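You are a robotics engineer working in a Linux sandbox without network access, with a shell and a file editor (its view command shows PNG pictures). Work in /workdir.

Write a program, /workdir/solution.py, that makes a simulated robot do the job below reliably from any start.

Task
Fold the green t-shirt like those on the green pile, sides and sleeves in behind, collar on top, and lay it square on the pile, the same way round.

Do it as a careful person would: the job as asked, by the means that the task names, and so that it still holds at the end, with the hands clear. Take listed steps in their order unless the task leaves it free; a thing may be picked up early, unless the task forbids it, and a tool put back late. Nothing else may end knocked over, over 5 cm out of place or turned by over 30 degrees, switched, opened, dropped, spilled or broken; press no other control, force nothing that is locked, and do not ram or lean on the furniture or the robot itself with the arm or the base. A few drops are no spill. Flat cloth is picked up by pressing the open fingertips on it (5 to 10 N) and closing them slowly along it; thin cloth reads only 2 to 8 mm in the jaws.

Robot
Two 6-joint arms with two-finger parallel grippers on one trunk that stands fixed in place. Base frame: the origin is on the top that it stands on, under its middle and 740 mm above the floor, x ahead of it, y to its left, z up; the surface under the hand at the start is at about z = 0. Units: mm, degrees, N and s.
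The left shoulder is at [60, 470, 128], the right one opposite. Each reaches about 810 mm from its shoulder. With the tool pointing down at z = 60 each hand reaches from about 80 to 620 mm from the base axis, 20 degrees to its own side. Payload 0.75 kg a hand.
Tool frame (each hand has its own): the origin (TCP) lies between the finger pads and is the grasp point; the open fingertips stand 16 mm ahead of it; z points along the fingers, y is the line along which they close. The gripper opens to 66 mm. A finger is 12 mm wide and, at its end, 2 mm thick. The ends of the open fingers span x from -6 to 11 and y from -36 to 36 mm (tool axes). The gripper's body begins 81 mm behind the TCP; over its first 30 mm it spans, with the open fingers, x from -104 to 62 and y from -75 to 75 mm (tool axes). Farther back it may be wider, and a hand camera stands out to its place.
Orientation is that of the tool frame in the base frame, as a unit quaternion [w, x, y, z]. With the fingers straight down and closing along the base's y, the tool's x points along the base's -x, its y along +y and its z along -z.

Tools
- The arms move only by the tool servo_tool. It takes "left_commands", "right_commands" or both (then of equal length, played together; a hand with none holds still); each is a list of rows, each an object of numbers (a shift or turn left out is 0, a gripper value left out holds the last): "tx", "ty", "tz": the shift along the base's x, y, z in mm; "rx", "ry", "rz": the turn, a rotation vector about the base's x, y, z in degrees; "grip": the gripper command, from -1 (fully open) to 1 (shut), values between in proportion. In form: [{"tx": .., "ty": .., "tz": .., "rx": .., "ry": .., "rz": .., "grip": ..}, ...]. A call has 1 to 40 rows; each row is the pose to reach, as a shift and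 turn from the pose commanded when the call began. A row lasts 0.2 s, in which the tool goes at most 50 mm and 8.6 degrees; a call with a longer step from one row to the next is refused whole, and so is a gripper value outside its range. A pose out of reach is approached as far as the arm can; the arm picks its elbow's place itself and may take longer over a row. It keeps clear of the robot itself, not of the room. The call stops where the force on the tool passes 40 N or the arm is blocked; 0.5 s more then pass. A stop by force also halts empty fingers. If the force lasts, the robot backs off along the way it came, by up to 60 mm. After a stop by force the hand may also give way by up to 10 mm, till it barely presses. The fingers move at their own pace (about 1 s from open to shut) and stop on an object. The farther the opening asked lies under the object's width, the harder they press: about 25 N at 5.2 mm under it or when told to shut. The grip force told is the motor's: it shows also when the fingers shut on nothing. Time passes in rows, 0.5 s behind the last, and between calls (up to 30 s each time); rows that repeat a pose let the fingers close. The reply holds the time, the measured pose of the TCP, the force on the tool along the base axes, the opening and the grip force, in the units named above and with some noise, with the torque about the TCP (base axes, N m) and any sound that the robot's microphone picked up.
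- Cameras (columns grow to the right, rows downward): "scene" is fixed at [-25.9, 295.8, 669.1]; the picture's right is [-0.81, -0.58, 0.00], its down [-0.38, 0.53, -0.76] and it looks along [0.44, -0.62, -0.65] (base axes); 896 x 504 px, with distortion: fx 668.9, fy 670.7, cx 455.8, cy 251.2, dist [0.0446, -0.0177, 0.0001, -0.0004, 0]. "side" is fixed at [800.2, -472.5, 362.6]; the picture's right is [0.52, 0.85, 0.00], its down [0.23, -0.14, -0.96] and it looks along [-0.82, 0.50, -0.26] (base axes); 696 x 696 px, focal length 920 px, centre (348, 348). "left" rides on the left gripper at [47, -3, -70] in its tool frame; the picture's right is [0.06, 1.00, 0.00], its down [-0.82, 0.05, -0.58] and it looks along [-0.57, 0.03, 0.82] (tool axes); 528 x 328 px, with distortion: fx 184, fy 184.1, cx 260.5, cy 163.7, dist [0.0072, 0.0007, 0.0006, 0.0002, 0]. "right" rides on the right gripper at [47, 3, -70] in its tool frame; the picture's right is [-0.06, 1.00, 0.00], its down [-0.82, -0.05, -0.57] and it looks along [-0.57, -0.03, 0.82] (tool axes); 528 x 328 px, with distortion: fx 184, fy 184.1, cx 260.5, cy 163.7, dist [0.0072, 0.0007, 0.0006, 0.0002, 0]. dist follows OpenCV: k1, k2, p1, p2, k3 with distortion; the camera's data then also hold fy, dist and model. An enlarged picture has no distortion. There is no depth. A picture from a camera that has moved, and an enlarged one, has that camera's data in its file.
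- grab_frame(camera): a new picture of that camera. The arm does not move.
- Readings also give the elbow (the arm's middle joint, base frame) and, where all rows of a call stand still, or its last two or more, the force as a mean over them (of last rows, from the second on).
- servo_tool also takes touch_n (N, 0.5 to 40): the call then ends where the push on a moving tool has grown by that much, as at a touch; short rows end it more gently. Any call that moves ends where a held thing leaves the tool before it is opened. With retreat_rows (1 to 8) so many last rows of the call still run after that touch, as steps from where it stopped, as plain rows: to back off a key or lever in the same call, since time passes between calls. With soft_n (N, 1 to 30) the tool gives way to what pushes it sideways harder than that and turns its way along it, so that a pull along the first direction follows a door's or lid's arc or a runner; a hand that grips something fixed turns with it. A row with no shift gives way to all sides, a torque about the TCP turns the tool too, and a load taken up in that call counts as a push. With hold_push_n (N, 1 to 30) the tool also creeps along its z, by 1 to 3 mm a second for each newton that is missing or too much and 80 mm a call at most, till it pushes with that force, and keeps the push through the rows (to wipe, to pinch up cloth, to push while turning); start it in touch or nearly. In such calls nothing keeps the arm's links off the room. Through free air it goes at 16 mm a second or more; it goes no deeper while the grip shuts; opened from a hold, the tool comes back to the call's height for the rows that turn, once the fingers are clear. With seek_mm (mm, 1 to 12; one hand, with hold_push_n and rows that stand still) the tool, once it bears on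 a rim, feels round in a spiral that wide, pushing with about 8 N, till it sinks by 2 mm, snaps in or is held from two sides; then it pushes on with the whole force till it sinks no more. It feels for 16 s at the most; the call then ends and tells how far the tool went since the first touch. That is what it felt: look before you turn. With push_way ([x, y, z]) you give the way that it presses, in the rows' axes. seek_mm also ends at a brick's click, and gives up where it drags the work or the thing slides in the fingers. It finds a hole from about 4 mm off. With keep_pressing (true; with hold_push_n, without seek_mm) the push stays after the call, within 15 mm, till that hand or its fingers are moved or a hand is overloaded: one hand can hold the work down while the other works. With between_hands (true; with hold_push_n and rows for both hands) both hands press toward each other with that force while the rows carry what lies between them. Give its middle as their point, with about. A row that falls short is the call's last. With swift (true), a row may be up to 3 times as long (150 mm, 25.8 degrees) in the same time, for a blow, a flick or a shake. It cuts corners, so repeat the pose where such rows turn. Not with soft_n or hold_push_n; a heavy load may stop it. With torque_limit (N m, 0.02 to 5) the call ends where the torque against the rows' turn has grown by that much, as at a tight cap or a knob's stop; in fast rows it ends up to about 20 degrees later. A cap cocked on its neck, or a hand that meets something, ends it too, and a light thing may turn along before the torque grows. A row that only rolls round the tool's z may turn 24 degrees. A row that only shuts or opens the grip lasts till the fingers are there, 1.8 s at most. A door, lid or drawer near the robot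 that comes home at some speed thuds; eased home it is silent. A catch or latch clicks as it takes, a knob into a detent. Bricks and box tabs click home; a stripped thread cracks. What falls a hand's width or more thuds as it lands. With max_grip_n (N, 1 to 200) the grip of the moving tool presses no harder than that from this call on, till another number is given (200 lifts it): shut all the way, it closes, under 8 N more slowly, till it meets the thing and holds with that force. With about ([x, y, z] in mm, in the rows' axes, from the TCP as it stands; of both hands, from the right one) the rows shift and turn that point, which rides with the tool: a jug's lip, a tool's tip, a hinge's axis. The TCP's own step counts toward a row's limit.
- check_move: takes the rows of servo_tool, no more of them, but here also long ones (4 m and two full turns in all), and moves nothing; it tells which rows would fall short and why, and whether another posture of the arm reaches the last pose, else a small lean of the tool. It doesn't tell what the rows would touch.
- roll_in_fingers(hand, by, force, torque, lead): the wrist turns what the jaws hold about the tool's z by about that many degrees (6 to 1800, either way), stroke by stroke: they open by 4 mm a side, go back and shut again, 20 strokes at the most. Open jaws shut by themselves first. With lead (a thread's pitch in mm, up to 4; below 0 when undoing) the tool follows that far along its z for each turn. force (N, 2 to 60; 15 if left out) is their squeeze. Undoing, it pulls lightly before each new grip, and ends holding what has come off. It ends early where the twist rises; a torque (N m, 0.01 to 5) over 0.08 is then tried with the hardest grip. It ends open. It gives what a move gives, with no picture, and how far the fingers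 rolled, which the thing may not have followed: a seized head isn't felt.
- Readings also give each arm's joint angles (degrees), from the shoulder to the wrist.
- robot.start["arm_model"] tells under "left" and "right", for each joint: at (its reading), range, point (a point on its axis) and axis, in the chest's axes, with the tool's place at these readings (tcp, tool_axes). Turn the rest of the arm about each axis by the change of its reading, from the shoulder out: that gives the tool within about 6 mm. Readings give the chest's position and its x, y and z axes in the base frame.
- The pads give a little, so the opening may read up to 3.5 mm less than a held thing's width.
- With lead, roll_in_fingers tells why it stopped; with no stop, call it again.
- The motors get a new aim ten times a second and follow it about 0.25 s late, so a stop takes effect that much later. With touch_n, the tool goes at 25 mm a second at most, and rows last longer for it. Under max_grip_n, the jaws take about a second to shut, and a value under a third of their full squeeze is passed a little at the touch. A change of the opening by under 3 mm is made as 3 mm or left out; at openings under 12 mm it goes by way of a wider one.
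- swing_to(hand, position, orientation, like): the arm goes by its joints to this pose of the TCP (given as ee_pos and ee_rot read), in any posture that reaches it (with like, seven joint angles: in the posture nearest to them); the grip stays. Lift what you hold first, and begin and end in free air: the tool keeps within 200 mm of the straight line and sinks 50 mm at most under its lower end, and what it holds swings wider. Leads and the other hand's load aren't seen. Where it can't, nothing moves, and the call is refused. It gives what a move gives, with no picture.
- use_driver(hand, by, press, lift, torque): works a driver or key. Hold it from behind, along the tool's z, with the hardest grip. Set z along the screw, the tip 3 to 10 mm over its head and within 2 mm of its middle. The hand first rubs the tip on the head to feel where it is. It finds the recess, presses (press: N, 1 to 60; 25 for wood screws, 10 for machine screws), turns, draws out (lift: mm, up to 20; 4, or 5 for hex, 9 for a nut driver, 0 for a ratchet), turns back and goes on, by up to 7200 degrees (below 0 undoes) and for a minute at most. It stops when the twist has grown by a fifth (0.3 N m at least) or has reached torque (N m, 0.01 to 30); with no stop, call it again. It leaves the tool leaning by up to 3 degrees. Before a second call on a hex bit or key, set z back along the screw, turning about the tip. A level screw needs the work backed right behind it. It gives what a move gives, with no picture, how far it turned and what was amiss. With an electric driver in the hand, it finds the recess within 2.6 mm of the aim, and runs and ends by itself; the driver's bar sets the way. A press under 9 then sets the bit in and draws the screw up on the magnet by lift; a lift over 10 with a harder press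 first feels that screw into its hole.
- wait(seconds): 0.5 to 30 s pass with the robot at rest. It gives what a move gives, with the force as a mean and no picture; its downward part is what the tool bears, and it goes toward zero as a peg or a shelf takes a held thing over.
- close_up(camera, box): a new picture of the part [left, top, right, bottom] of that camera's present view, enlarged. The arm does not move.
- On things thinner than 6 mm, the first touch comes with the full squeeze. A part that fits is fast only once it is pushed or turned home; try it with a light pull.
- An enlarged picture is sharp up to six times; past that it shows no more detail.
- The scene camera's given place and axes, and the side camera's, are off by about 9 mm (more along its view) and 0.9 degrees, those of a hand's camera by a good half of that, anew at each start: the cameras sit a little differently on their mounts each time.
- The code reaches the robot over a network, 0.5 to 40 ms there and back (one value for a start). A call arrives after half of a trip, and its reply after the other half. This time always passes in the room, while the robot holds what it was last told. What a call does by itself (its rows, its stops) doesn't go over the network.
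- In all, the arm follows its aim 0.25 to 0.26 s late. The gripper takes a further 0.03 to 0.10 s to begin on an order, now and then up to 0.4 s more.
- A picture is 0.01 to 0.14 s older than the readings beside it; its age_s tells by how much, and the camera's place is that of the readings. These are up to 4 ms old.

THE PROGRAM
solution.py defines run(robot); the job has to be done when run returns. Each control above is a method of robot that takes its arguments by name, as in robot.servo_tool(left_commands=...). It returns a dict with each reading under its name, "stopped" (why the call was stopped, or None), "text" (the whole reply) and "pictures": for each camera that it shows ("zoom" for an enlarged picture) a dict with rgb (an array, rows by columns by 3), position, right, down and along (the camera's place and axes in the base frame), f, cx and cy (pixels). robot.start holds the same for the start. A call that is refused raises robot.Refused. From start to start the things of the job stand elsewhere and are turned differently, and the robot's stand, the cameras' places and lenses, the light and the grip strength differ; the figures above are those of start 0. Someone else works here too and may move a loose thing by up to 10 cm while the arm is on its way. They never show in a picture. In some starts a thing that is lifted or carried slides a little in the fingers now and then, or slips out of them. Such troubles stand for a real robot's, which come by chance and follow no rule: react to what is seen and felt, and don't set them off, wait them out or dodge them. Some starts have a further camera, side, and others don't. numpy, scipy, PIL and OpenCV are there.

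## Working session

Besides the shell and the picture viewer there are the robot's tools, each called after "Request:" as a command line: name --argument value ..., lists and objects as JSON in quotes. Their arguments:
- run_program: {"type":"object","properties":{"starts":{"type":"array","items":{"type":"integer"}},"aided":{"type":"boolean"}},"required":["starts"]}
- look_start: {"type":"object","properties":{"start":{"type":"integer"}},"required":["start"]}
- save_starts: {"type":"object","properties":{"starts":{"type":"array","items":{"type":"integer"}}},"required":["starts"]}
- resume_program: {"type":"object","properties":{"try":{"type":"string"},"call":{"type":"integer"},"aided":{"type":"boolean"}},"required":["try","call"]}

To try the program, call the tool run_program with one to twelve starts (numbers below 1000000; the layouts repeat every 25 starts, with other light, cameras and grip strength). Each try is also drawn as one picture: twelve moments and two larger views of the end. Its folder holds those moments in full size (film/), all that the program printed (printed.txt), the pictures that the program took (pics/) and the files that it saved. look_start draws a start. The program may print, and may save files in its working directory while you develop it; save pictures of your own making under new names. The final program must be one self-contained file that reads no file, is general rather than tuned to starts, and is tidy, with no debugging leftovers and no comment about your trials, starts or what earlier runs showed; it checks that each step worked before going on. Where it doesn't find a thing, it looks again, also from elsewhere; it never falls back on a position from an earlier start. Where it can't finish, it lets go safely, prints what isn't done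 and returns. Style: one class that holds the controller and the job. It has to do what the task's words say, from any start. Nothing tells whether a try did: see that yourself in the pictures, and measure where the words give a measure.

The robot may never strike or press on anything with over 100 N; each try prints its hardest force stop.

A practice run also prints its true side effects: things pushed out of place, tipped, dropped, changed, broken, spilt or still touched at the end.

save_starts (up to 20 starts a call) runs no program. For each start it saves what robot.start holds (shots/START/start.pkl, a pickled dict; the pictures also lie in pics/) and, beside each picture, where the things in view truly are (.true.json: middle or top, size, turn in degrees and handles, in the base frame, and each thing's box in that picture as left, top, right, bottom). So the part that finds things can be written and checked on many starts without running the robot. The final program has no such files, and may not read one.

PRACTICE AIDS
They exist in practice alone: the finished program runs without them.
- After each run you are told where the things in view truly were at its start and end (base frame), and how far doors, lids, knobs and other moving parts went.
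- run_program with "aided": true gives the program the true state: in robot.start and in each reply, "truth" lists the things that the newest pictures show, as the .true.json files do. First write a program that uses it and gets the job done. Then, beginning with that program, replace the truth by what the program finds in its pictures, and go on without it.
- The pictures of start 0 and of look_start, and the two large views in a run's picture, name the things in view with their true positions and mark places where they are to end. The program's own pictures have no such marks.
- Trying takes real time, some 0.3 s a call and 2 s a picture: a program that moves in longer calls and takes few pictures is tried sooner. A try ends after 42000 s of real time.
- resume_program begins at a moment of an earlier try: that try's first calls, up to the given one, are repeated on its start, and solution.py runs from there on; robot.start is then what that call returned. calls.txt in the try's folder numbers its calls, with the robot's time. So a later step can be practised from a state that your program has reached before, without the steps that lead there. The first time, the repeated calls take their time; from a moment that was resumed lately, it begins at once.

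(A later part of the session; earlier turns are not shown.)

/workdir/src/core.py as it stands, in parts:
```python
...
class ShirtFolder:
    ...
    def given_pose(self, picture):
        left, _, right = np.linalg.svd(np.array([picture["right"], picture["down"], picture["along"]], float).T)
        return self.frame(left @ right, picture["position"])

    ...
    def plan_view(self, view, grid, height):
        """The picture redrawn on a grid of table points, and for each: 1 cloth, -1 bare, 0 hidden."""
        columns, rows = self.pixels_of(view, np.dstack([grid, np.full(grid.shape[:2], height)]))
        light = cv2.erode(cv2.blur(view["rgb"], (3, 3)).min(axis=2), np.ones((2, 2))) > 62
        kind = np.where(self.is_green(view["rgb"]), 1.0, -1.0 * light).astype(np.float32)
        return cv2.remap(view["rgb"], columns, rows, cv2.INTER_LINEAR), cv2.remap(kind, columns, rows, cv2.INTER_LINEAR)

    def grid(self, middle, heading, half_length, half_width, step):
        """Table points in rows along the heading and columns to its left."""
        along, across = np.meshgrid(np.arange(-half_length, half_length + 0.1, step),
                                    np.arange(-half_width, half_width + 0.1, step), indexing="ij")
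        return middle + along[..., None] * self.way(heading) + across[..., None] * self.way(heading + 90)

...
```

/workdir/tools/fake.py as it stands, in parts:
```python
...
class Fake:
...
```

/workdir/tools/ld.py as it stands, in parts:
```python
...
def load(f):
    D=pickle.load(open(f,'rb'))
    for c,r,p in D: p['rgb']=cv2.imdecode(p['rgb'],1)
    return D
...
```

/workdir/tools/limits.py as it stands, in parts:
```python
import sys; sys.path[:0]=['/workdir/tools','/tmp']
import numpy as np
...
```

View /tmp/c.png

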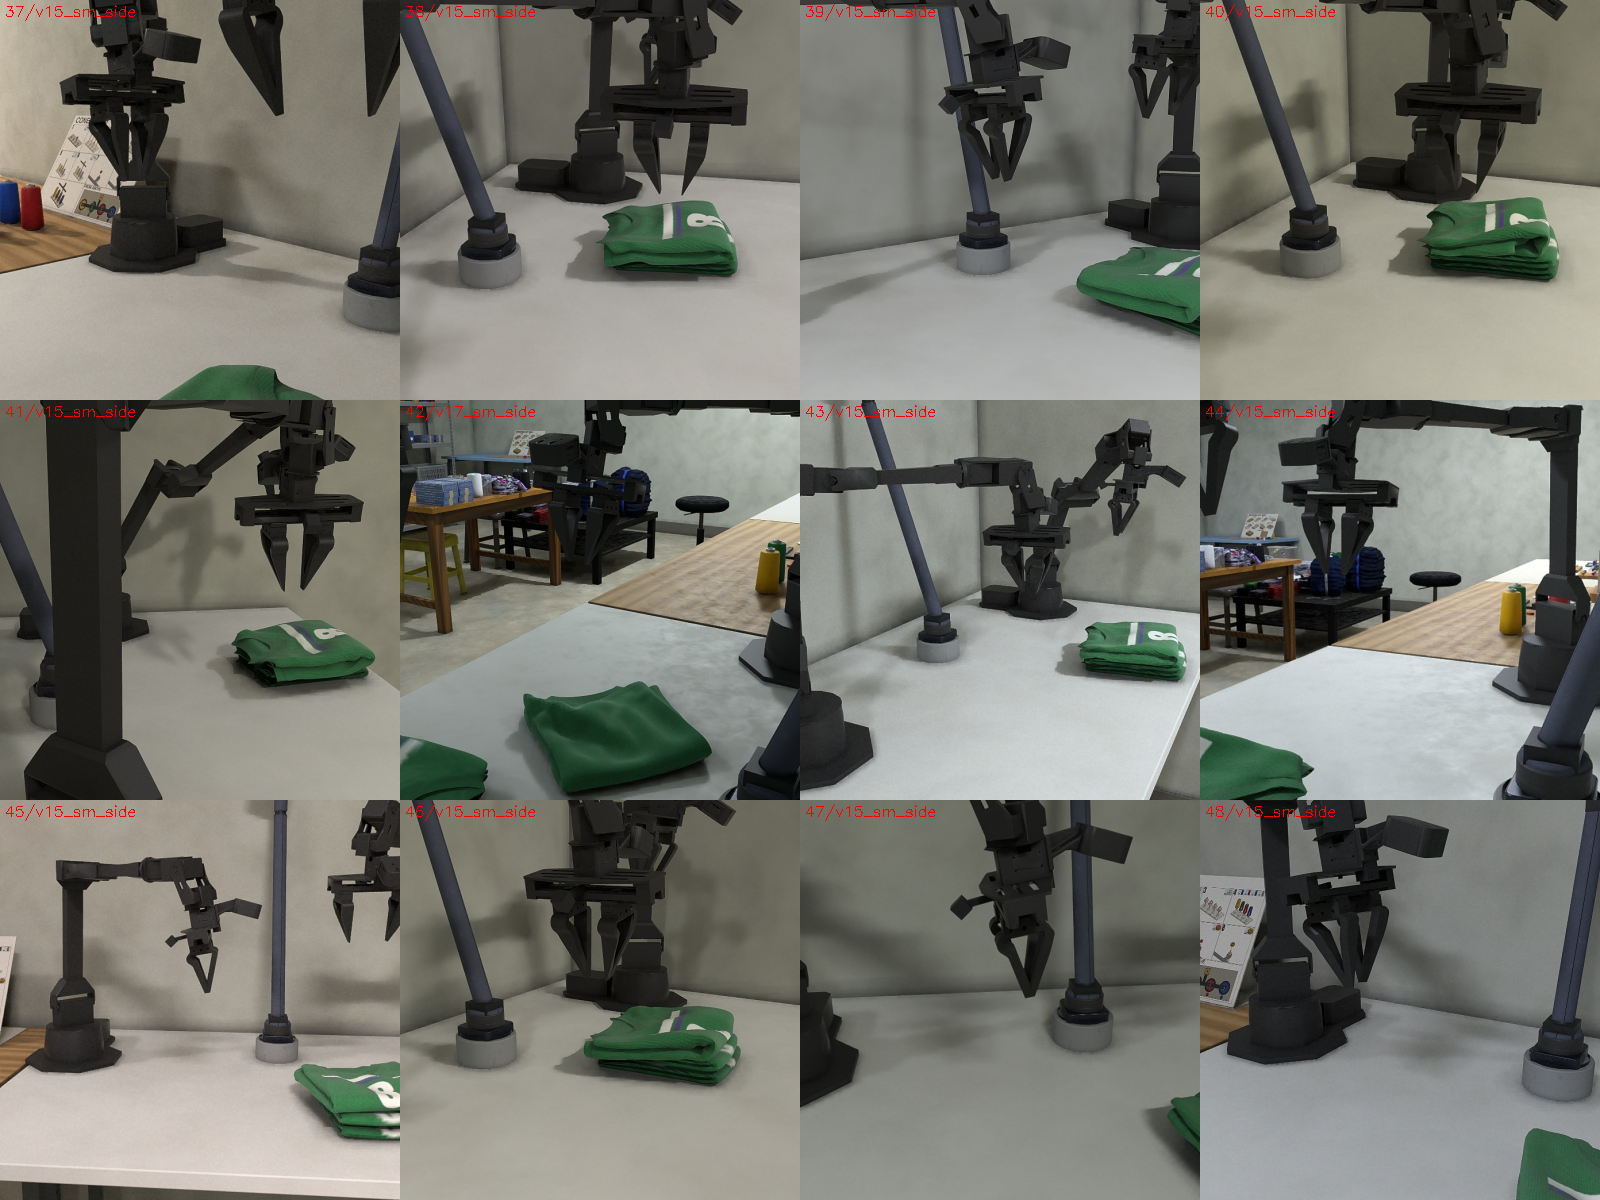

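View /tmp/b.png

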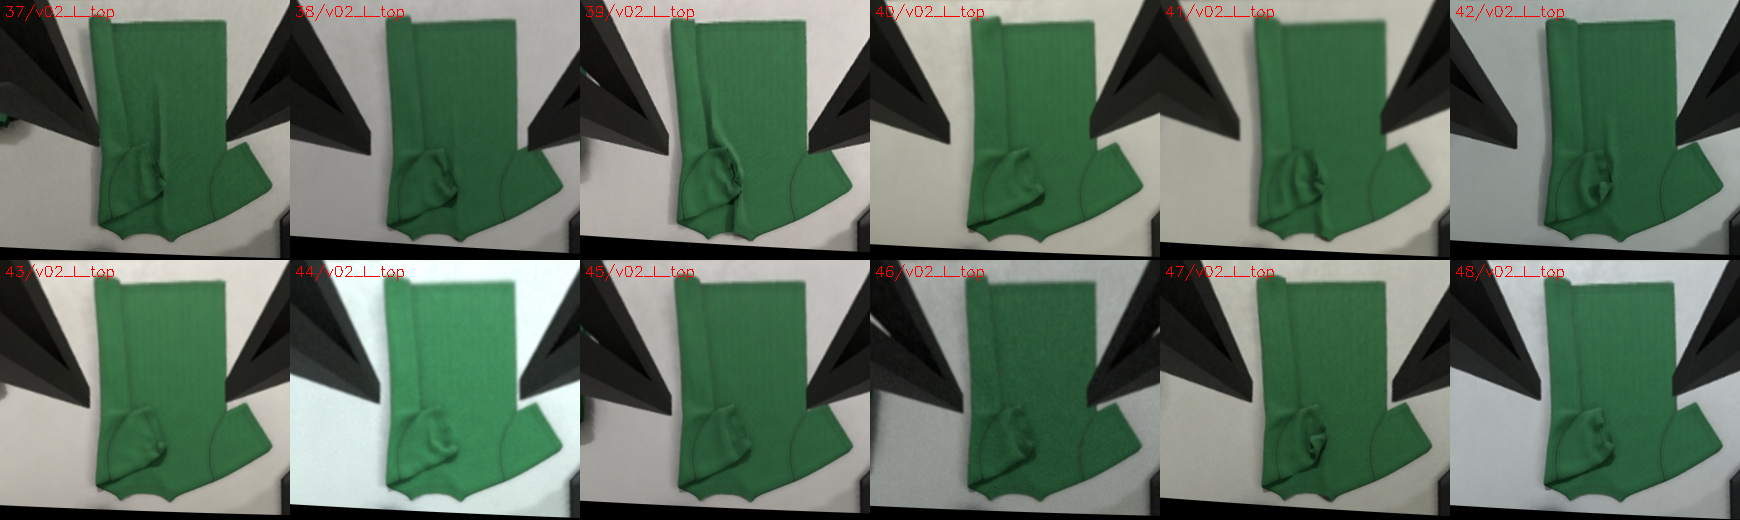

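```bash
cd /workdir; cat > tools/an.py <<'E'
import pickle,sys,glob,re,numpy as np
np.set_printoptions(precision=0,suppress=True,linewidth=220)
d=glob.glob(f'/workdir/runs/{sys.argv[1]}_start*')[0]
V=pickle.load(open(d+'/views.pkl','rb'))
print(len(V)); print(V[-1][2])
E
python tools/an.py 016; for d in runs/016_start*; do echo $d; grep -E "PILE (pile|end)" $d/log.txt | sed -n '1p;3p;4p' | sed 's/, \[189.0, 229.0, 21.0\]//g' | tr '\n' ' '; echo; grep -E "BOX (pile)" $d/log.txt | sed -n '2p;3p' | cut -c1-60| tr '\n' ' '; echo; done; ls runs/016_start43; cat runs/016_start43/printed.txt | head
```

```text
21
[{'name': 'green t-shirt', 'centre': [405.0, 307.0, 54.0], 'corners': [[281.0, 375.0, 42.0], [315.0, 196.0, 36.0], [508.0, 221.0, 56.0], [481.0, 417.0, 61.0]], 'top_z': 76.0, 'own_corners': [[307.0, 245.0, 45.0], [302.0, 326.0, 49.0], [407.0, 280.0, 47.0], [412.0, 308.0, 51.0]], 'lies_open': 0.29, 'neck': [304.0, 304.0, 61.0]}, {'name': 'folded green t-shirt', 'centre': [403.0, 304.0, 31.0], 'size': [189.0, 229.0, 21.0], 'yaw': 95.0, 'tilt': 0, 'foot_top_z': [21.0, 42.0]}, {'name': 'folded green t-shirt', 'centre': [399.0, 297.0, 10.0], 'size': [189.0, 229.0, 21.0], 'yaw': 94.0, 'tilt': 0, 'foot_top_z': [-2.0, 22.0]}]
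runs/016_start37
  PILE pile [([388.0, 244.0, 31.0], 13.0), ([386.0, 246.0, 10.0], 10.0)]   PILE pile [([404.0, 143.0, 31.0], 9.0), ([402.0, 144.0, 10.0], 7.0)]   PILE end [([384.0, 252.0, 31.0], 7.0), ([385.0, 238.0, 10.0], 8.0)] 
BOX pile [388.6 245.8] 11.5 L 224.0 W 181.0 fill 0.725 top 3 BOX pile [403.6 144.1] 10.5 L 223.4 W 179.7 fill 0.728 top 3 
runs/016_start38
  PILE pile [([296.0, 381.0, 31.0], -18.0), ([301.0, 388.0, 10.0], -20.0)]   PILE pile [([270.0, 147.0, 31.0], 8.0), ([269.0, 147.0, 10.0], 7.0)]   PILE end [([308.0, 391.0, 31.0], -24.0), ([304.0, 377.0, 10.0], -22.0)] 
BOX pile [293.4 379.7] -18.0 L 224.0 W 177.0 fill 0.726 top  BOX pile [269.2 148.8] 8.0 L 225.0 W 176.3 fill 0.719 top 43 
runs/016_start39
  PILE pile [([314.0, 266.0, 31.0], -2.0), ([316.0, 277.0, 10.0], -5.0)]   PILE pile [([324.0, 141.0, 31.0], 9.0), ([320.0, 142.0, 10.0], 6.0)]   PILE end [([317.0, 291.0, 31.0], -4.0), ([318.0, 285.0, 10.0], -6.0)] 
BOX pile [311.5 271.7] -2.0 L 224.9 W 178.4 fill 0.714 top 3 BOX pile [324.6 149.8] 10.0 L 225.2 W 178.1 fill 0.712 top 3 
runs/016_start40
  PILE pile [([287.0, 329.0, 31.0], -16.0), ([292.0, 337.0, 10.0], -18.0)]   PILE pile [([269.0, 146.0, 31.0], 9.0), ([268.0, 146.0, 10.0], 6.0)]   PILE end [([282.0, 324.0, 31.0], -20.0), ([281.0, 300.0, 10.0], -18.0)] 
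BOX pile [295.1 322.7] -16.0 L 223.9 W 177.2 fill 0.733 top  BOX pile [272.1 142.4] 9.0 L 223.0 W 175.7 fill 0.726 top 43 
runs/016_start41
  PILE pile [([376.0, 331.0, 31.0], 18.0), ([374.0, 336.0, 10.0], 16.0)]   PILE pile [([423.0, 142.0, 31.0], 8.0), ([421.0, 143.0, 10.0], 6.0)]   PILE end [([382.0, 352.0, 31.0], 17.0), ([384.0, 337.0, 10.0], 15.0)] 
BOX pile [378.2 333.7] 18.5 L 224.0 W 179.0 fill 0.725 top 4 BOX pile [426.8 145.9] 8.0 L 222.0 W 177.5 fill 0.729 top 41 
runs/016_start42
  PILE pile [([360.0, 307.0, 31.0], 6.0), ([358.0, 311.0, 10.0], 3.0)]   PILE pile [([385.0, 149.0, 31.0], 9.0), ([383.0, 149.0, 10.0], 7.0)]   PILE end [([362.0, 313.0, 31.0], 4.0), ([361.0, 313.0, 10.0], 3.0)] 
BOX pile [365.5 302. ] 5.5 L 224.2 W 178.8 fill 0.717 top 43 BOX pile [389.8 145.6] 9.0 L 222.0 W 177.9 fill 0.721 top 43 
runs/016_start43
  PILE pile [([400.0, 289.0, 31.0], 6.0), ([397.0, 294.0, 10.0], 4.0)]   PILE pile [([422.0, 144.0, 31.0], 9.0), ([420.0, 143.0, 10.0], 7.0)]   PILE end [([403.0, 304.0, 31.0], 5.0), ([399.0, 297.0, 10.0], 4.0)] 
BOX pile [405.8 288.3] 7.0 L 220.0 W 177.0 fill 0.71 top 41. BOX pile [426.6 142.9] 10.0 L 219.9 W 174.8 fill 0.712 top 4 
runs/016_start44
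  PILE pile [([350.0, 352.0, 31.0], -32.0), ([357.0, 354.0, 10.0], -35.0)]   PILE pile [([304.0, 148.0, 31.0], 10.0), ([301.0, 147.0, 10.0], 7.0)]   PILE end [([348.0, 353.0, 31.0], -33.0), ([350.0, 351.0, 10.0], -34.0)] 
BOX pile [357.7 347.2] -32.0 L 225.4 W 178.2 fill 0.716 top  BOX pile [309.1 147.2] 9.5 L 221.8 W 176.7 fill 0.719 top 39 
runs/016_start45
  PILE pile [([320.0, 260.0, 31.0], -3.0), ([322.0, 271.0, 10.0], -6.0)]   PILE pile [([325.0, 141.0, 31.0], 8.0), ([323.0, 142.0, 10.0], 6.0)]   PILE end [([322.0, 272.0, 31.0], -4.0), ([321.0, 271.0, 10.0], -4.0)] 
BOX pile [318.4 258. ] -0.5 L 221.0 W 175.4 fill 0.71 top 45 BOX pile [322.  138.9] 9.0 L 219.1 W 173.6 fill 0.718 top 45 
runs/016_start46
  PILE pile [([261.0, 280.0, 31.0], -10.0), ([264.0, 293.0, 10.0], -13.0)]   PILE pile [([265.0, 144.0, 31.0], 8.0), ([261.0, 145.0, 10.0], 5.0)]   PILE end [([272.0, 291.0, 31.0], -15.0), ([270.0, 292.0, 10.0], -13.0)] 
BOX pile [263.4 281. ] -9.0 L 228.0 W 181.0 fill 0.731 top 3 BOX pile [264.7 144.9] 9.5 L 228.1 W 179.5 fill 0.723 top 35 
runs/016_start47
  PILE pile [([338.0, 300.0, 31.0], 2.0)]   PILE pile [([362.0, 147.0, 31.0], 9.0), ([359.0, 146.0, 10.0], 7.0)]   PILE end [([352.0, 309.0, 31.0], 1.0), ([350.0, 306.0, 10.0], 0.0)] 
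BOX pile [337.8 297.9] 3.5 L 224.0 W 177.0 fill 0.745 top 39 BOX pile [361.4 145.3] 9.0 L 224.6 W 178.5 fill 0.73 top 39. 
runs/016_start48
  PILE pile [([325.0, 319.0, 31.0], -15.0), ([329.0, 327.0, 10.0], -18.0)]   PILE pile [([314.0, 149.0, 31.0], 10.0), ([312.0, 149.0, 10.0], 7.0)]   PILE end [([323.0, 319.0, 31.0], -18.0), ([324.0, 318.0, 10.0], -18.0)] 
BOX pile [338.2 316.1] -15.0 L 228.0 W 179.0 fill 0.729 top  BOX pile [321.8 147.5] 10.0 L 226.8 W 179.8 fill 0.721 top 3 
calls.txt
film
film.png
log.txt
pics
printed.txt
solution.py
v01_pile_top.jpg
v02_L_top.jpg
v03_R_top.jpg
v04_H_top.jpg
v05_S_top.jpg
v06_pile_top.jpg
v07_pile_top.jpg
v08_open_zoom.jpg
v09_open_zoom.jpg
v10_hang_side.jpg
v11_laid_side.jpg
v12_on_top.jpg
v13_on_side.jpg
v14_sm_top.jpg
v15_sm_side.jpg
v16_end_top.jpg
views.pkl
```

```bash
cd /workdir; cat > tools/an.py <<'E'
import pickle,sys,glob,re,numpy as np
np.set_printoptions(precision=0,suppress=True,linewidth=220)
def ax(a): a=np.radians(a); return np.array([[np.cos(a),np.sin(a)],[-np.sin(a),np.cos(a)]])
for d in sorted(glob.glob(f'/workdir/runs/{sys.argv[1]}_start*'),key=lambda s:int(s.split('start')[-1])):
    try: V=pickle.load(open(d+'/views.pkl','rb'))
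    except Exception: print(d,'none'); continue
    T=V[-1][2]; S=[t for t in T if t['name']=='green t-shirt']; P=sorted([t for t in T if t['name'].startswith('folded')],key=lambda t:-t['centre'][2])
    if not S or not P: print(d.split('_')[-1],'-'); continue
    s,p=S[0],P[0]; A=ax(p['yaw']-90); f=lambda q:(np.array(q)[...,:2]-p['centre'][:2])@A.T
    C=f(s['corners'])
    print(d.split('_')[-1],'corners',' '.join(f'{a:.0f},{b:.0f}' for a,b in C),'| ext',np.ptp(C,axis=0),'mid',f(s['centre']),'neck',f(s['neck']),s['neck'][2],'top',s['top_z'],'open',s['lies_open'],'low',f(P[-1]['centre']))
E
python tools/an.py 016
cat > /tmp/folds.py <<'E'
import pickle,sys,glob,re,numpy as np
exec(open('/workdir/src/core.py').read()+open('/workdir/src/job.py').read())
sys.path.insert(0,'/workdir/tools'); from fake import Fake
np.set_printoptions(precision=0,suppress=True,linewidth=220)
for d in sorted(glob.glob(f'/workdir/runs/{sys.argv[1]}_start*')):
    V=pickle.load(open(d+'/views.pkl','rb')); n=int(d.split('start')[-1])
    s=ShirtFolder(Fake(0)); s.lies_open=False
    log=open(d+'/log.txt').read()
    sh=np.array([float(x) for x in re.search(r'shirt \[([^\]]*)\]',log).group(1).split()])
    ov=[v for v in V[9:] if v[0]['hand']=='right'][:2]
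    out=[]
    for v,e,t in ov:
        s.errors=e; s.mount={'right':np.linalg.inv(v['tool'])@s.given_pose(v)}
        g=s.grid(sh[:2],sh[2],260,300,2.); k=s.plan_view(v,g,6)[1]>0
        al=np.arange(-260,261,2.); ac=np.arange(-300,301,2.)
        def edge(a,sgn):
            r=k[np.abs(al-a)<12]; vals=[(ac[x].max() if sgn>0 else ac[x].min()) for x in r if x.any()]; return np.median(vals)
        nk=[q for q in t if q['name']=='green t-shirt'][0]['neck']
        out.append((np.array([edge(a,1) for a in(-165,-110,-30,60,130,200)]),np.array([edge(a,-1) for a in(-165,-110,-30,60,130,200)]),(np.array(nk[:2])-[76,-100])))
    errs=[l for l in log.split('\n') if ' n=3 ' in l and ' 14. ' in l][:2]
    print(n,'L',out[0][0],'neck',out[0][2],'| R',out[1][0],out[1][1],'neck',out[1][2],[np.array([float(x) for x in re.search(r'err \[([^\]]*)\]',l).group(1).split()])[:3] for l in errs])
E
python /tmp/folds.py 016
```

```text
start37 corners -101,116 -97,-105 106,-96 83,113 | ext [207. 221.] mid [6. 2.] neck [-106.  -14.] 44.0 top 85.0 open 0.31 low [ -1. -14.]
start38 corners -101,-106 96,-104 86,84 -94,87 | ext [197. 194.] mid [ -1. -13.] neck [-103.   -7.] 44.0 top 77.0 open 0.28 low [  2. -14.]
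start39 corners -95,-113 87,-116 93,83 -105,81 | ext [198. 199.] mid [  0. -16.] neck [-101.   -9.] 51.0 top 77.0 open 0.29 low [ 1. -6.]
start40 corners -90,-101 91,-84 87,102 -109,82 | ext [200. 203.] mid [3. 2.] neck [-103.   -4.] 46.0 top 88.0 open 0.28 low [  7. -23.]
start41 corners -89,89 -99,-111 93,-110 104,78 | ext [203. 200.] mid [  4. -15.] neck [-105.   -2.] 43.0 top 76.0 open 0.29 low [ -2. -15.]
start42 corners -295,-404 -166,-555 -18,-419 -163,-271 | ext [277. 283.] mid [-157. -406.] neck [ -76. -490.] 2.0 top 42.0 open 0.31 low [-1.  0.]
start43 corners -115,81 -97,-100 97,-92 88,106 | ext [213. 206.] mid [2. 3.] neck [-99.   9.] 61.0 top 76.0 open 0.29 low [-5. -7.]
start44 corners -100,-99 91,-87 86,103 -95,108 | ext [191. 206.] mid [-1.  5.] neck [-101.    6.] 50.0 top 84.0 open 0.28 low [ 3. -1.]
start45 corners -114,79 -95,-108 101,-95 95,96 | ext [215. 204.] mid [ 4. -3.] neck [-102.   -1.] 50.0 top 77.0 open 0.28 low [-1. -1.]
start46 corners -97,-113 98,-89 94,109 -106,104 | ext [204. 222.] mid [6. 3.] neck [-98.  -8.] 50.0 top 81.0 open 0.31 low [-2.  0.]
start47 corners -91,92 -88,-103 108,-101 103,88 | ext [200. 195.] mid [ 9. -5.] neck [-86.   2.] 50.0 top 74.0 open 0.28 low [-2. -3.]
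start48 corners -92,-104 89,-97 94,101 -103,104 | ext [198. 208.] mid [7. 2.] neck [-101.   -2.] 47.0 top 80.0 open 0.3 low [ 1. -1.]
37 L [100.  96.  94. 100. 106. 112.] neck [2. 1.] | R [122. 118. 112. 110. 110. 110.] [ -84.  -84.  -90.  -98. -104. -110.] neck [ 3. 22.] [array([ 4.,  8., -7.]), array([ 2., -8., -3.])]
38 L [ 99.  94.  88.  92.  96. 100.] neck [ 2. -4.] | R [98. 94. 88. 92. 96. 98.] [-98. -96. -94. -92. -92. -92.] neck [ 3. -7.] [array([-5., -0., -2.]), array([ 2., -5.,  3.])]
39 L [ 98.  94. 300.  98. 300. 110.] neck [  4. -17.] | R [ 97.  94. 300.  98. 104. 108.] [-108. -102.  -94.  -92.  -92.  -92.] neck [  3. -16.] [array([1., 5., 0.]), array([-2., -6.,  4.])]
40 L [102.  96.  88.  84.  86.  88.] neck [2. 8.] | R [106. 102.  94.  88.  88.  88.] [-86. -84. -88. -92. -94. -96.] neck [3. 9.] [array([-6.,  3., -6.]), array([ 1., -2., -2.])]
41 L [ 98.  96.  90.  94. 100. 104.] neck [ 4. -3.] | R [100.  96.  90.  94.  98. 102.] [-98. -94. -92. -90. -90. -90.] neck [ 3. -4.] [array([-0.,  8., -4.]), array([ 2., -8.,  2.])]
42 L [104.  98.  90.  92.  98. 100.] neck [ 2. -1.] | R [103.  98.  90.  92.  96.  98.] [-94. -96. -94. -92. -92. -92.] neck [ 3. -4.] [array([-5.,  5., -3.]), array([ 1., -5., -1.])]
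43 L [106. 100.  94.  94.  96. 102.] neck [4. 7.] | R [114. 110. 100.  98. 100. 100.] [-78. -80. -82. -88. -90. -92.] neck [ 3. 12.] [array([-4., 17.,  1.]), array([-1.,  3., -4.])]
44 L [102.  98.  90.  92.  96. 100.] neck [4. 2.] | R [102.  98.  92.  92.  96.  98.] [-96. -94. -90. -90. -92. -92.] neck [4. 0.] [array([-1., 10., -2.]), array([-4., -5.,  4.])]
45 L [ 98.  94. 300.  90. 300.  98.] neck [3. 5.] | R [ 98.  96. 300.  92. 300.  98.] [-92. -92. -92. -92. -94. -96.] neck [5. 1.] [array([ 3.,  7., -3.]), array([ 0., -7., -2.])]
46 L [100.  98. 300.  92.  96.  98.] neck [2. 8.] | R [100.  98. 300.  94.  98.  98.] [ -98.  -98.  -96. -100. -104. -108.] neck [4. 4.] [array([ 2.,  6., -3.]), array([  4., -11.,   1.])]
47 L [88. 86. 84. 88. 94. 98.] neck [ 2. -5.] | R [88. 86. 86. 88. 92. 98.] [-104. -102.  -96.  -94.  -96.  -94.] neck [ 2. -7.] [array([ 0.,  5., -3.]), array([ 0., -7.,  1.])]
48 L [106. 100.  90.  92.  96. 100.] neck [3. 5.] | R [104. 100.  94.  94.  98. 100.] [-98. -96. -92. -92. -92. -92.] neck [ 4. -1.] [array([-2.,  8., -3.]), array([-1., -7.,  1.])]
```

```bash
cd /workdir; for d in runs/015_start* runs/016_start*; do echo -n "${d#runs/} "; python - $d <<'E'
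import sys,re
L=open(sys.argv[1]+'/log.txt').read().split('\n')
o=[]
for l in L:
    m=re.search(r'n=(\d+) (\w) want.* w ([\d.]+) ([\d.]+)',l)
    if m and float(m.group(3))<11.5: o.append(f'{m.group(2)}{m.group(3)}/{float(m.group(4)):.0f}')
    if l.startswith('BOX') and l.split()[1] in('R','H'): o.append('['+' '.join(re.search(r'L ([\d.]+) W ([\d.]+) fill ([\d.]+)',l).groups())+']')
print(' '.join(o))
E
done; sed -n 1,12p runs/016_start42/log.txt >/dev/null; grep -A12 "BOX H" runs/016_start42/log.txt | cut -c1-170
```

```text
015_start0 l2.5/25 l2.3/25 r2.2/25 r2.0/25 [443.9 177.1 0.985] l1.2/26 r2.2/10 l1.0/25 r1.8/9 [242.0 187.0 0.951] l2.6/25 r5.2/7 l2.5/26 r4.5/4 l2.5/25 r5.1/6
015_start1 l2.2/28 l2.1/28 r2.2/28 r2.1/28 [443.3 175.1 0.977] l1.3/28 r0.8/28 l0.0/22 r0.6/27
015_start10 l2.4/30 l2.4/30 r2.1/30 r1.8/30 [444.0 181.0 0.974] l0.0/23 r1.8/16 l0.0/23 r1.8/15 [264.3 179.2 0.932] l5.2/8 r5.9/5 l4.5/5 r3.1/30 l3.8/4 r3.1/30
015_start11 l3.2/3 l2.3/33 r2.2/33 r2.2/33 [447.0 169.0 0.979] l0.0/23 r1.9/16 l0.0/23 r1.9/16 [259.5 171.3 0.94] l3.4/33 r4.1/6 l2.8/33 r4.0/5 l2.5/33 r4.0/5
015_start2 l2.2/20 l1.8/20 r2.4/20 r2.4/20 [444.7 179.0 0.981] l0.0/14 r2.0/10 l0.0/14 r1.8/11 [256.5 178.2 0.954] l4.8/3 r4.6/20 l4.4/3 r4.4/20 l4.4/2 r4.2/20
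015_start3 l2.6/21 l2.2/21 r2.4/21 r2.4/21 [447.9 179.2 0.978] l1.3/21 r0.0/16 l0.6/21 r0.0/17 [244.1 181.7 0.951] l8.2/13 r4.0/21 l7.2/12 r3.8/21 l7.0/11 r3.5/21
015_start4 l2.4/23 l2.4/22 r2.2/23 r2.0/23 [447.9 169.0 0.973] l1.5/16 r1.8/23 l1.4/15 r1.8/23 [239.9 175.1 0.957] l6.6/6 r4.6/23 l5.0/3 r4.1/23 l5.0/3 r4.2/23
015_start5 l2.2/34 l2.2/33 r2.2/33 r1.8/33 [445.0 177.2 0.97] l1.5/23 r1.3/19 l1.3/22 r1.1/17 [237.3 183.2 0.956] l3.7/4 r4.2/4 l2.2/33 r4.0/4 l2.2/33 r4.0/3
015_start6 l2.3/31 l2.3/31 r2.3/31 r2.3/31 [445.4 175.0 0.972] l0.0/21 r2.1/14 l0.0/22 r1.7/14 [258.1 171.9 0.957]
015_start7 l2.4/33 l2.4/33 r2.1/33 r2.1/33 [442.0 167.0 0.981] l0.0/23 r1.8/20 l0.0/23 r1.8/19 [252.1 165.4 0.952] r3.5/10 l11.2/30 r3.1/9 l10.8/28 r3.1/10
015_start8 l2.5/25 l2.2/26 r2.2/25 r2.2/25 [447.2 179.2 0.983] l2.0/24 r1.7/25 l2.0/25 r1.7/25 [232.8 189.5 0.948]
015_start9 l2.9/5 l2.9/5 r2.6/6 r2.6/5 [446.3 179.1 0.974] l0.0/24 r1.9/20 l0.0/24 r1.9/20 [258.9 174.2 0.957]
016_start37 l2.3/33 l2.0/33 r2.0/32 r1.7/32 [460.4 207.7 0.94] l2.9/32 r6.7/4 l2.6/31 r2.6/33 [231.2 208.4 0.901] l7.5/12 r7.2/12 l6.7/9 r6.4/8 l6.7/10 r7.0/11
016_start38 l2.3/33 l2.0/33 r1.6/33 r1.6/33 [455.0 184.1 0.973] l2.7/33 r2.3/32 l2.7/33 r2.3/32 [227.3 192.3 0.929] l4.7/33 r8.2/32 l4.3/33 r7.0/29 l3.9/33 r7.0/28
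016_start39 l2.2/33 l1.8/33 r2.2/33 r2.2/33 [451.6 193.3 0.951] l2.5/33 r3.2/32 l2.2/33 r2.9/32 [220.2 208.1 0.925] l6.8/15 r6.8/17 l4.0/33 r6.5/16 l4.0/34 r7.2/18
016_start40 l2.5/27 l2.5/27 r2.0/27 r1.6/27 [473.2 183.2 0.922] l1.7/12 r3.0/24 l1.3/11 r2.9/24 [230.0 193.0 0.921] l7.4/11 r7.2/12 l6.2/8 r6.5/10 l6.2/8 r6.5/10
016_start41 l2.3/34 l2.3/34 r2.3/33 r2.3/33 [452.0 187.4 0.959] l1.9/29 r1.9/31 l1.9/29 r1.9/30 [230.5 196.9 0.924] l6.8/18 r7.2/20 l4.2/33 r6.8/18 l4.2/33 r7.2/19
016_start42 l2.6/21 l2.3/21 r2.3/21 r2.1/21 [463.8 186.9 0.944] l2.6/12 r2.6/19 l2.6/11 r2.6/18 [238.7 194.0 0.92]
016_start43 l2.3/33 l2.2/33 r2.8/5 r2.8/5 [454.4 189.1 0.948] l2.8/33 r6.8/4 l2.8/33 r2.8/32 [224.0 195.0 0.931] l6.1/19 r6.1/18 l4.2/33 r4.7/33 l3.5/33 r4.9/33
016_start44 l2.2/33 l2.2/33 r2.0/33 r1.8/33 [453.6 186.7 0.95] l2.8/33 r7.2/6 l2.4/33 r2.6/33 [221.1 200.6 0.921] l7.2/14 r7.0/19 l6.6/12 r6.2/16 l7.0/13 r6.6/18
016_start45 l2.4/26 l2.4/26 r1.9/27 r1.6/26 [463.1 186.5 0.941] l2.1/26 r7.0/3 l2.1/26 r3.1/24 [225.2 192.9 0.933] l7.3/12 r7.6/8 l4.6/26 r6.5/5 l4.6/26 r6.5/5
016_start46 l2.3/33 l2.2/33 r2.1/34 r2.1/33 [458.0 197.0 0.942] l6.3/4 r2.9/29 l2.5/33 r2.9/30 [220.7 202.9 0.926] l4.6/33 r7.2/10 l3.9/32 r6.3/7 l3.9/33 r6.7/9
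016_start47 l2.3/31 l2.3/31 r2.3/31 r2.0/31 [463.2 187.1 0.939] l2.0/31 r2.3/30 l2.0/30 r2.3/30 [235.6 193.1 0.931] l7.8/14 r6.6/19 l6.6/10 r6.2/17 l7.0/12 r6.6/19
016_start48 l2.2/34 l2.2/34 r2.8/5 r2.8/6 [459.9 190.0 0.939] l6.2/4 r7.4/4 l1.9/33 r3.7/33 [228.0 193.0 0.937] l6.8/20 r6.8/17 l6.2/18 r6.2/15 l6.5/19 r6.5/16
BOX H [181.5 -96.5] 1.5 L 238.7 W 194.0 fill 0.92 top 43.0
  TRUTH H [[95.0, -60.0, 14.0], [100.0, -148.0, 18.0], [144.0, -74.0, 20.0], [151.0, -86.0, 17.0]] [75.0, -103.0, 2.0] 35.0
t=118.3 n=6 r want [112.2 -98.3  35.    1.5   0.    0. ] err [-0.9  1.8  7.2 -0.3 -0.   0.9] F [0.5, 0.6, 1.3] w 66.0 0.2 j [ 0 58 82] 
t=119.4 n=3 r want [112.2 -98.3  12.    1.5  -0.    0. ] err [-1.1 -0.9  0.6  0.1 -0.1  0.2] F [-0.3, 1.6, 2.0] w 66.0 0.1 j [ 0 53 81] 
t=120.5 n=3 r want [112.2 -98.3  12.    1.5  -0.   -0. ] err [-0.7 -1.1 -5.9  0.2  0.1  0.2] F [0.0, 1.4, 2.3] w 66.0 0.0 j [ 0 52 81] 
t=125.9 n=24 r want [ 327.2 -129.2    5.1  182.     0.     0. ] err [-4.1 -7.6 -2.9 -0.8 -1.  -1.1] F [-3.0, -4.5, 1.4] w 66.0 0.1 j [   0   59 -129] 
t=127.0 n=3 r want [ 323.1 -136.8   97.2  181.2   -1.    -1.1] err [ -0.3   2.9 -12.5   0.5  -0.7  -0.9] F [0.9, -0.6, -2.5] w 66.0 0.1 j [   0   74 -129] 
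t=132.3 n=24 r want [ 210. -135.  245.    0.  -10.    0.] err [ 4.8  3.6  5.1  0.5 -2.8 -3.5] F [-0.5, -0.7, -2.2] w 66.0 0.0 j [ 10 108  63] 
t=135.2 n=6 r want [207.4 -77.3 245.  -41.5  -7.5   6.6] err [-0.7 -2.2  5.6  0.3  1.4 -0.8] F [-0.8, -3.0, -1.8] w 66.0 0.1 j [  8  96 108] 
BOX S [ 242.8 -112.7] -41.5 L 232.0 W 199.0 fill 0.948 top 43.0
  TRUTH S [[277.0, -199.0, 7.0], [335.0, -105.0, 11.0], [263.0, -147.0, 18.0], [265.0, -134.0, 18.0]] [319.0, -180.0, 2.0] 41.0
t=142.0 n=26 r want [ 292.3 -156.4   35.   138.5    0.     0. ] err [-3.4  1.1  5.1 -0.2 -1.1 -1.5] F [0.7, 0.6, 2.8] w 66.0 0.1 j [  0  62 -83] 
t=142.9 n=2 r want [ 292.3 -156.4   12.   138.5    0.     0. ] err [ 0.1  0.  -0.4  0.4  0.  -0.1] F [0.7, 1.0, 1.3] w 66.0 0.1 j [  0  55 -85] 
```

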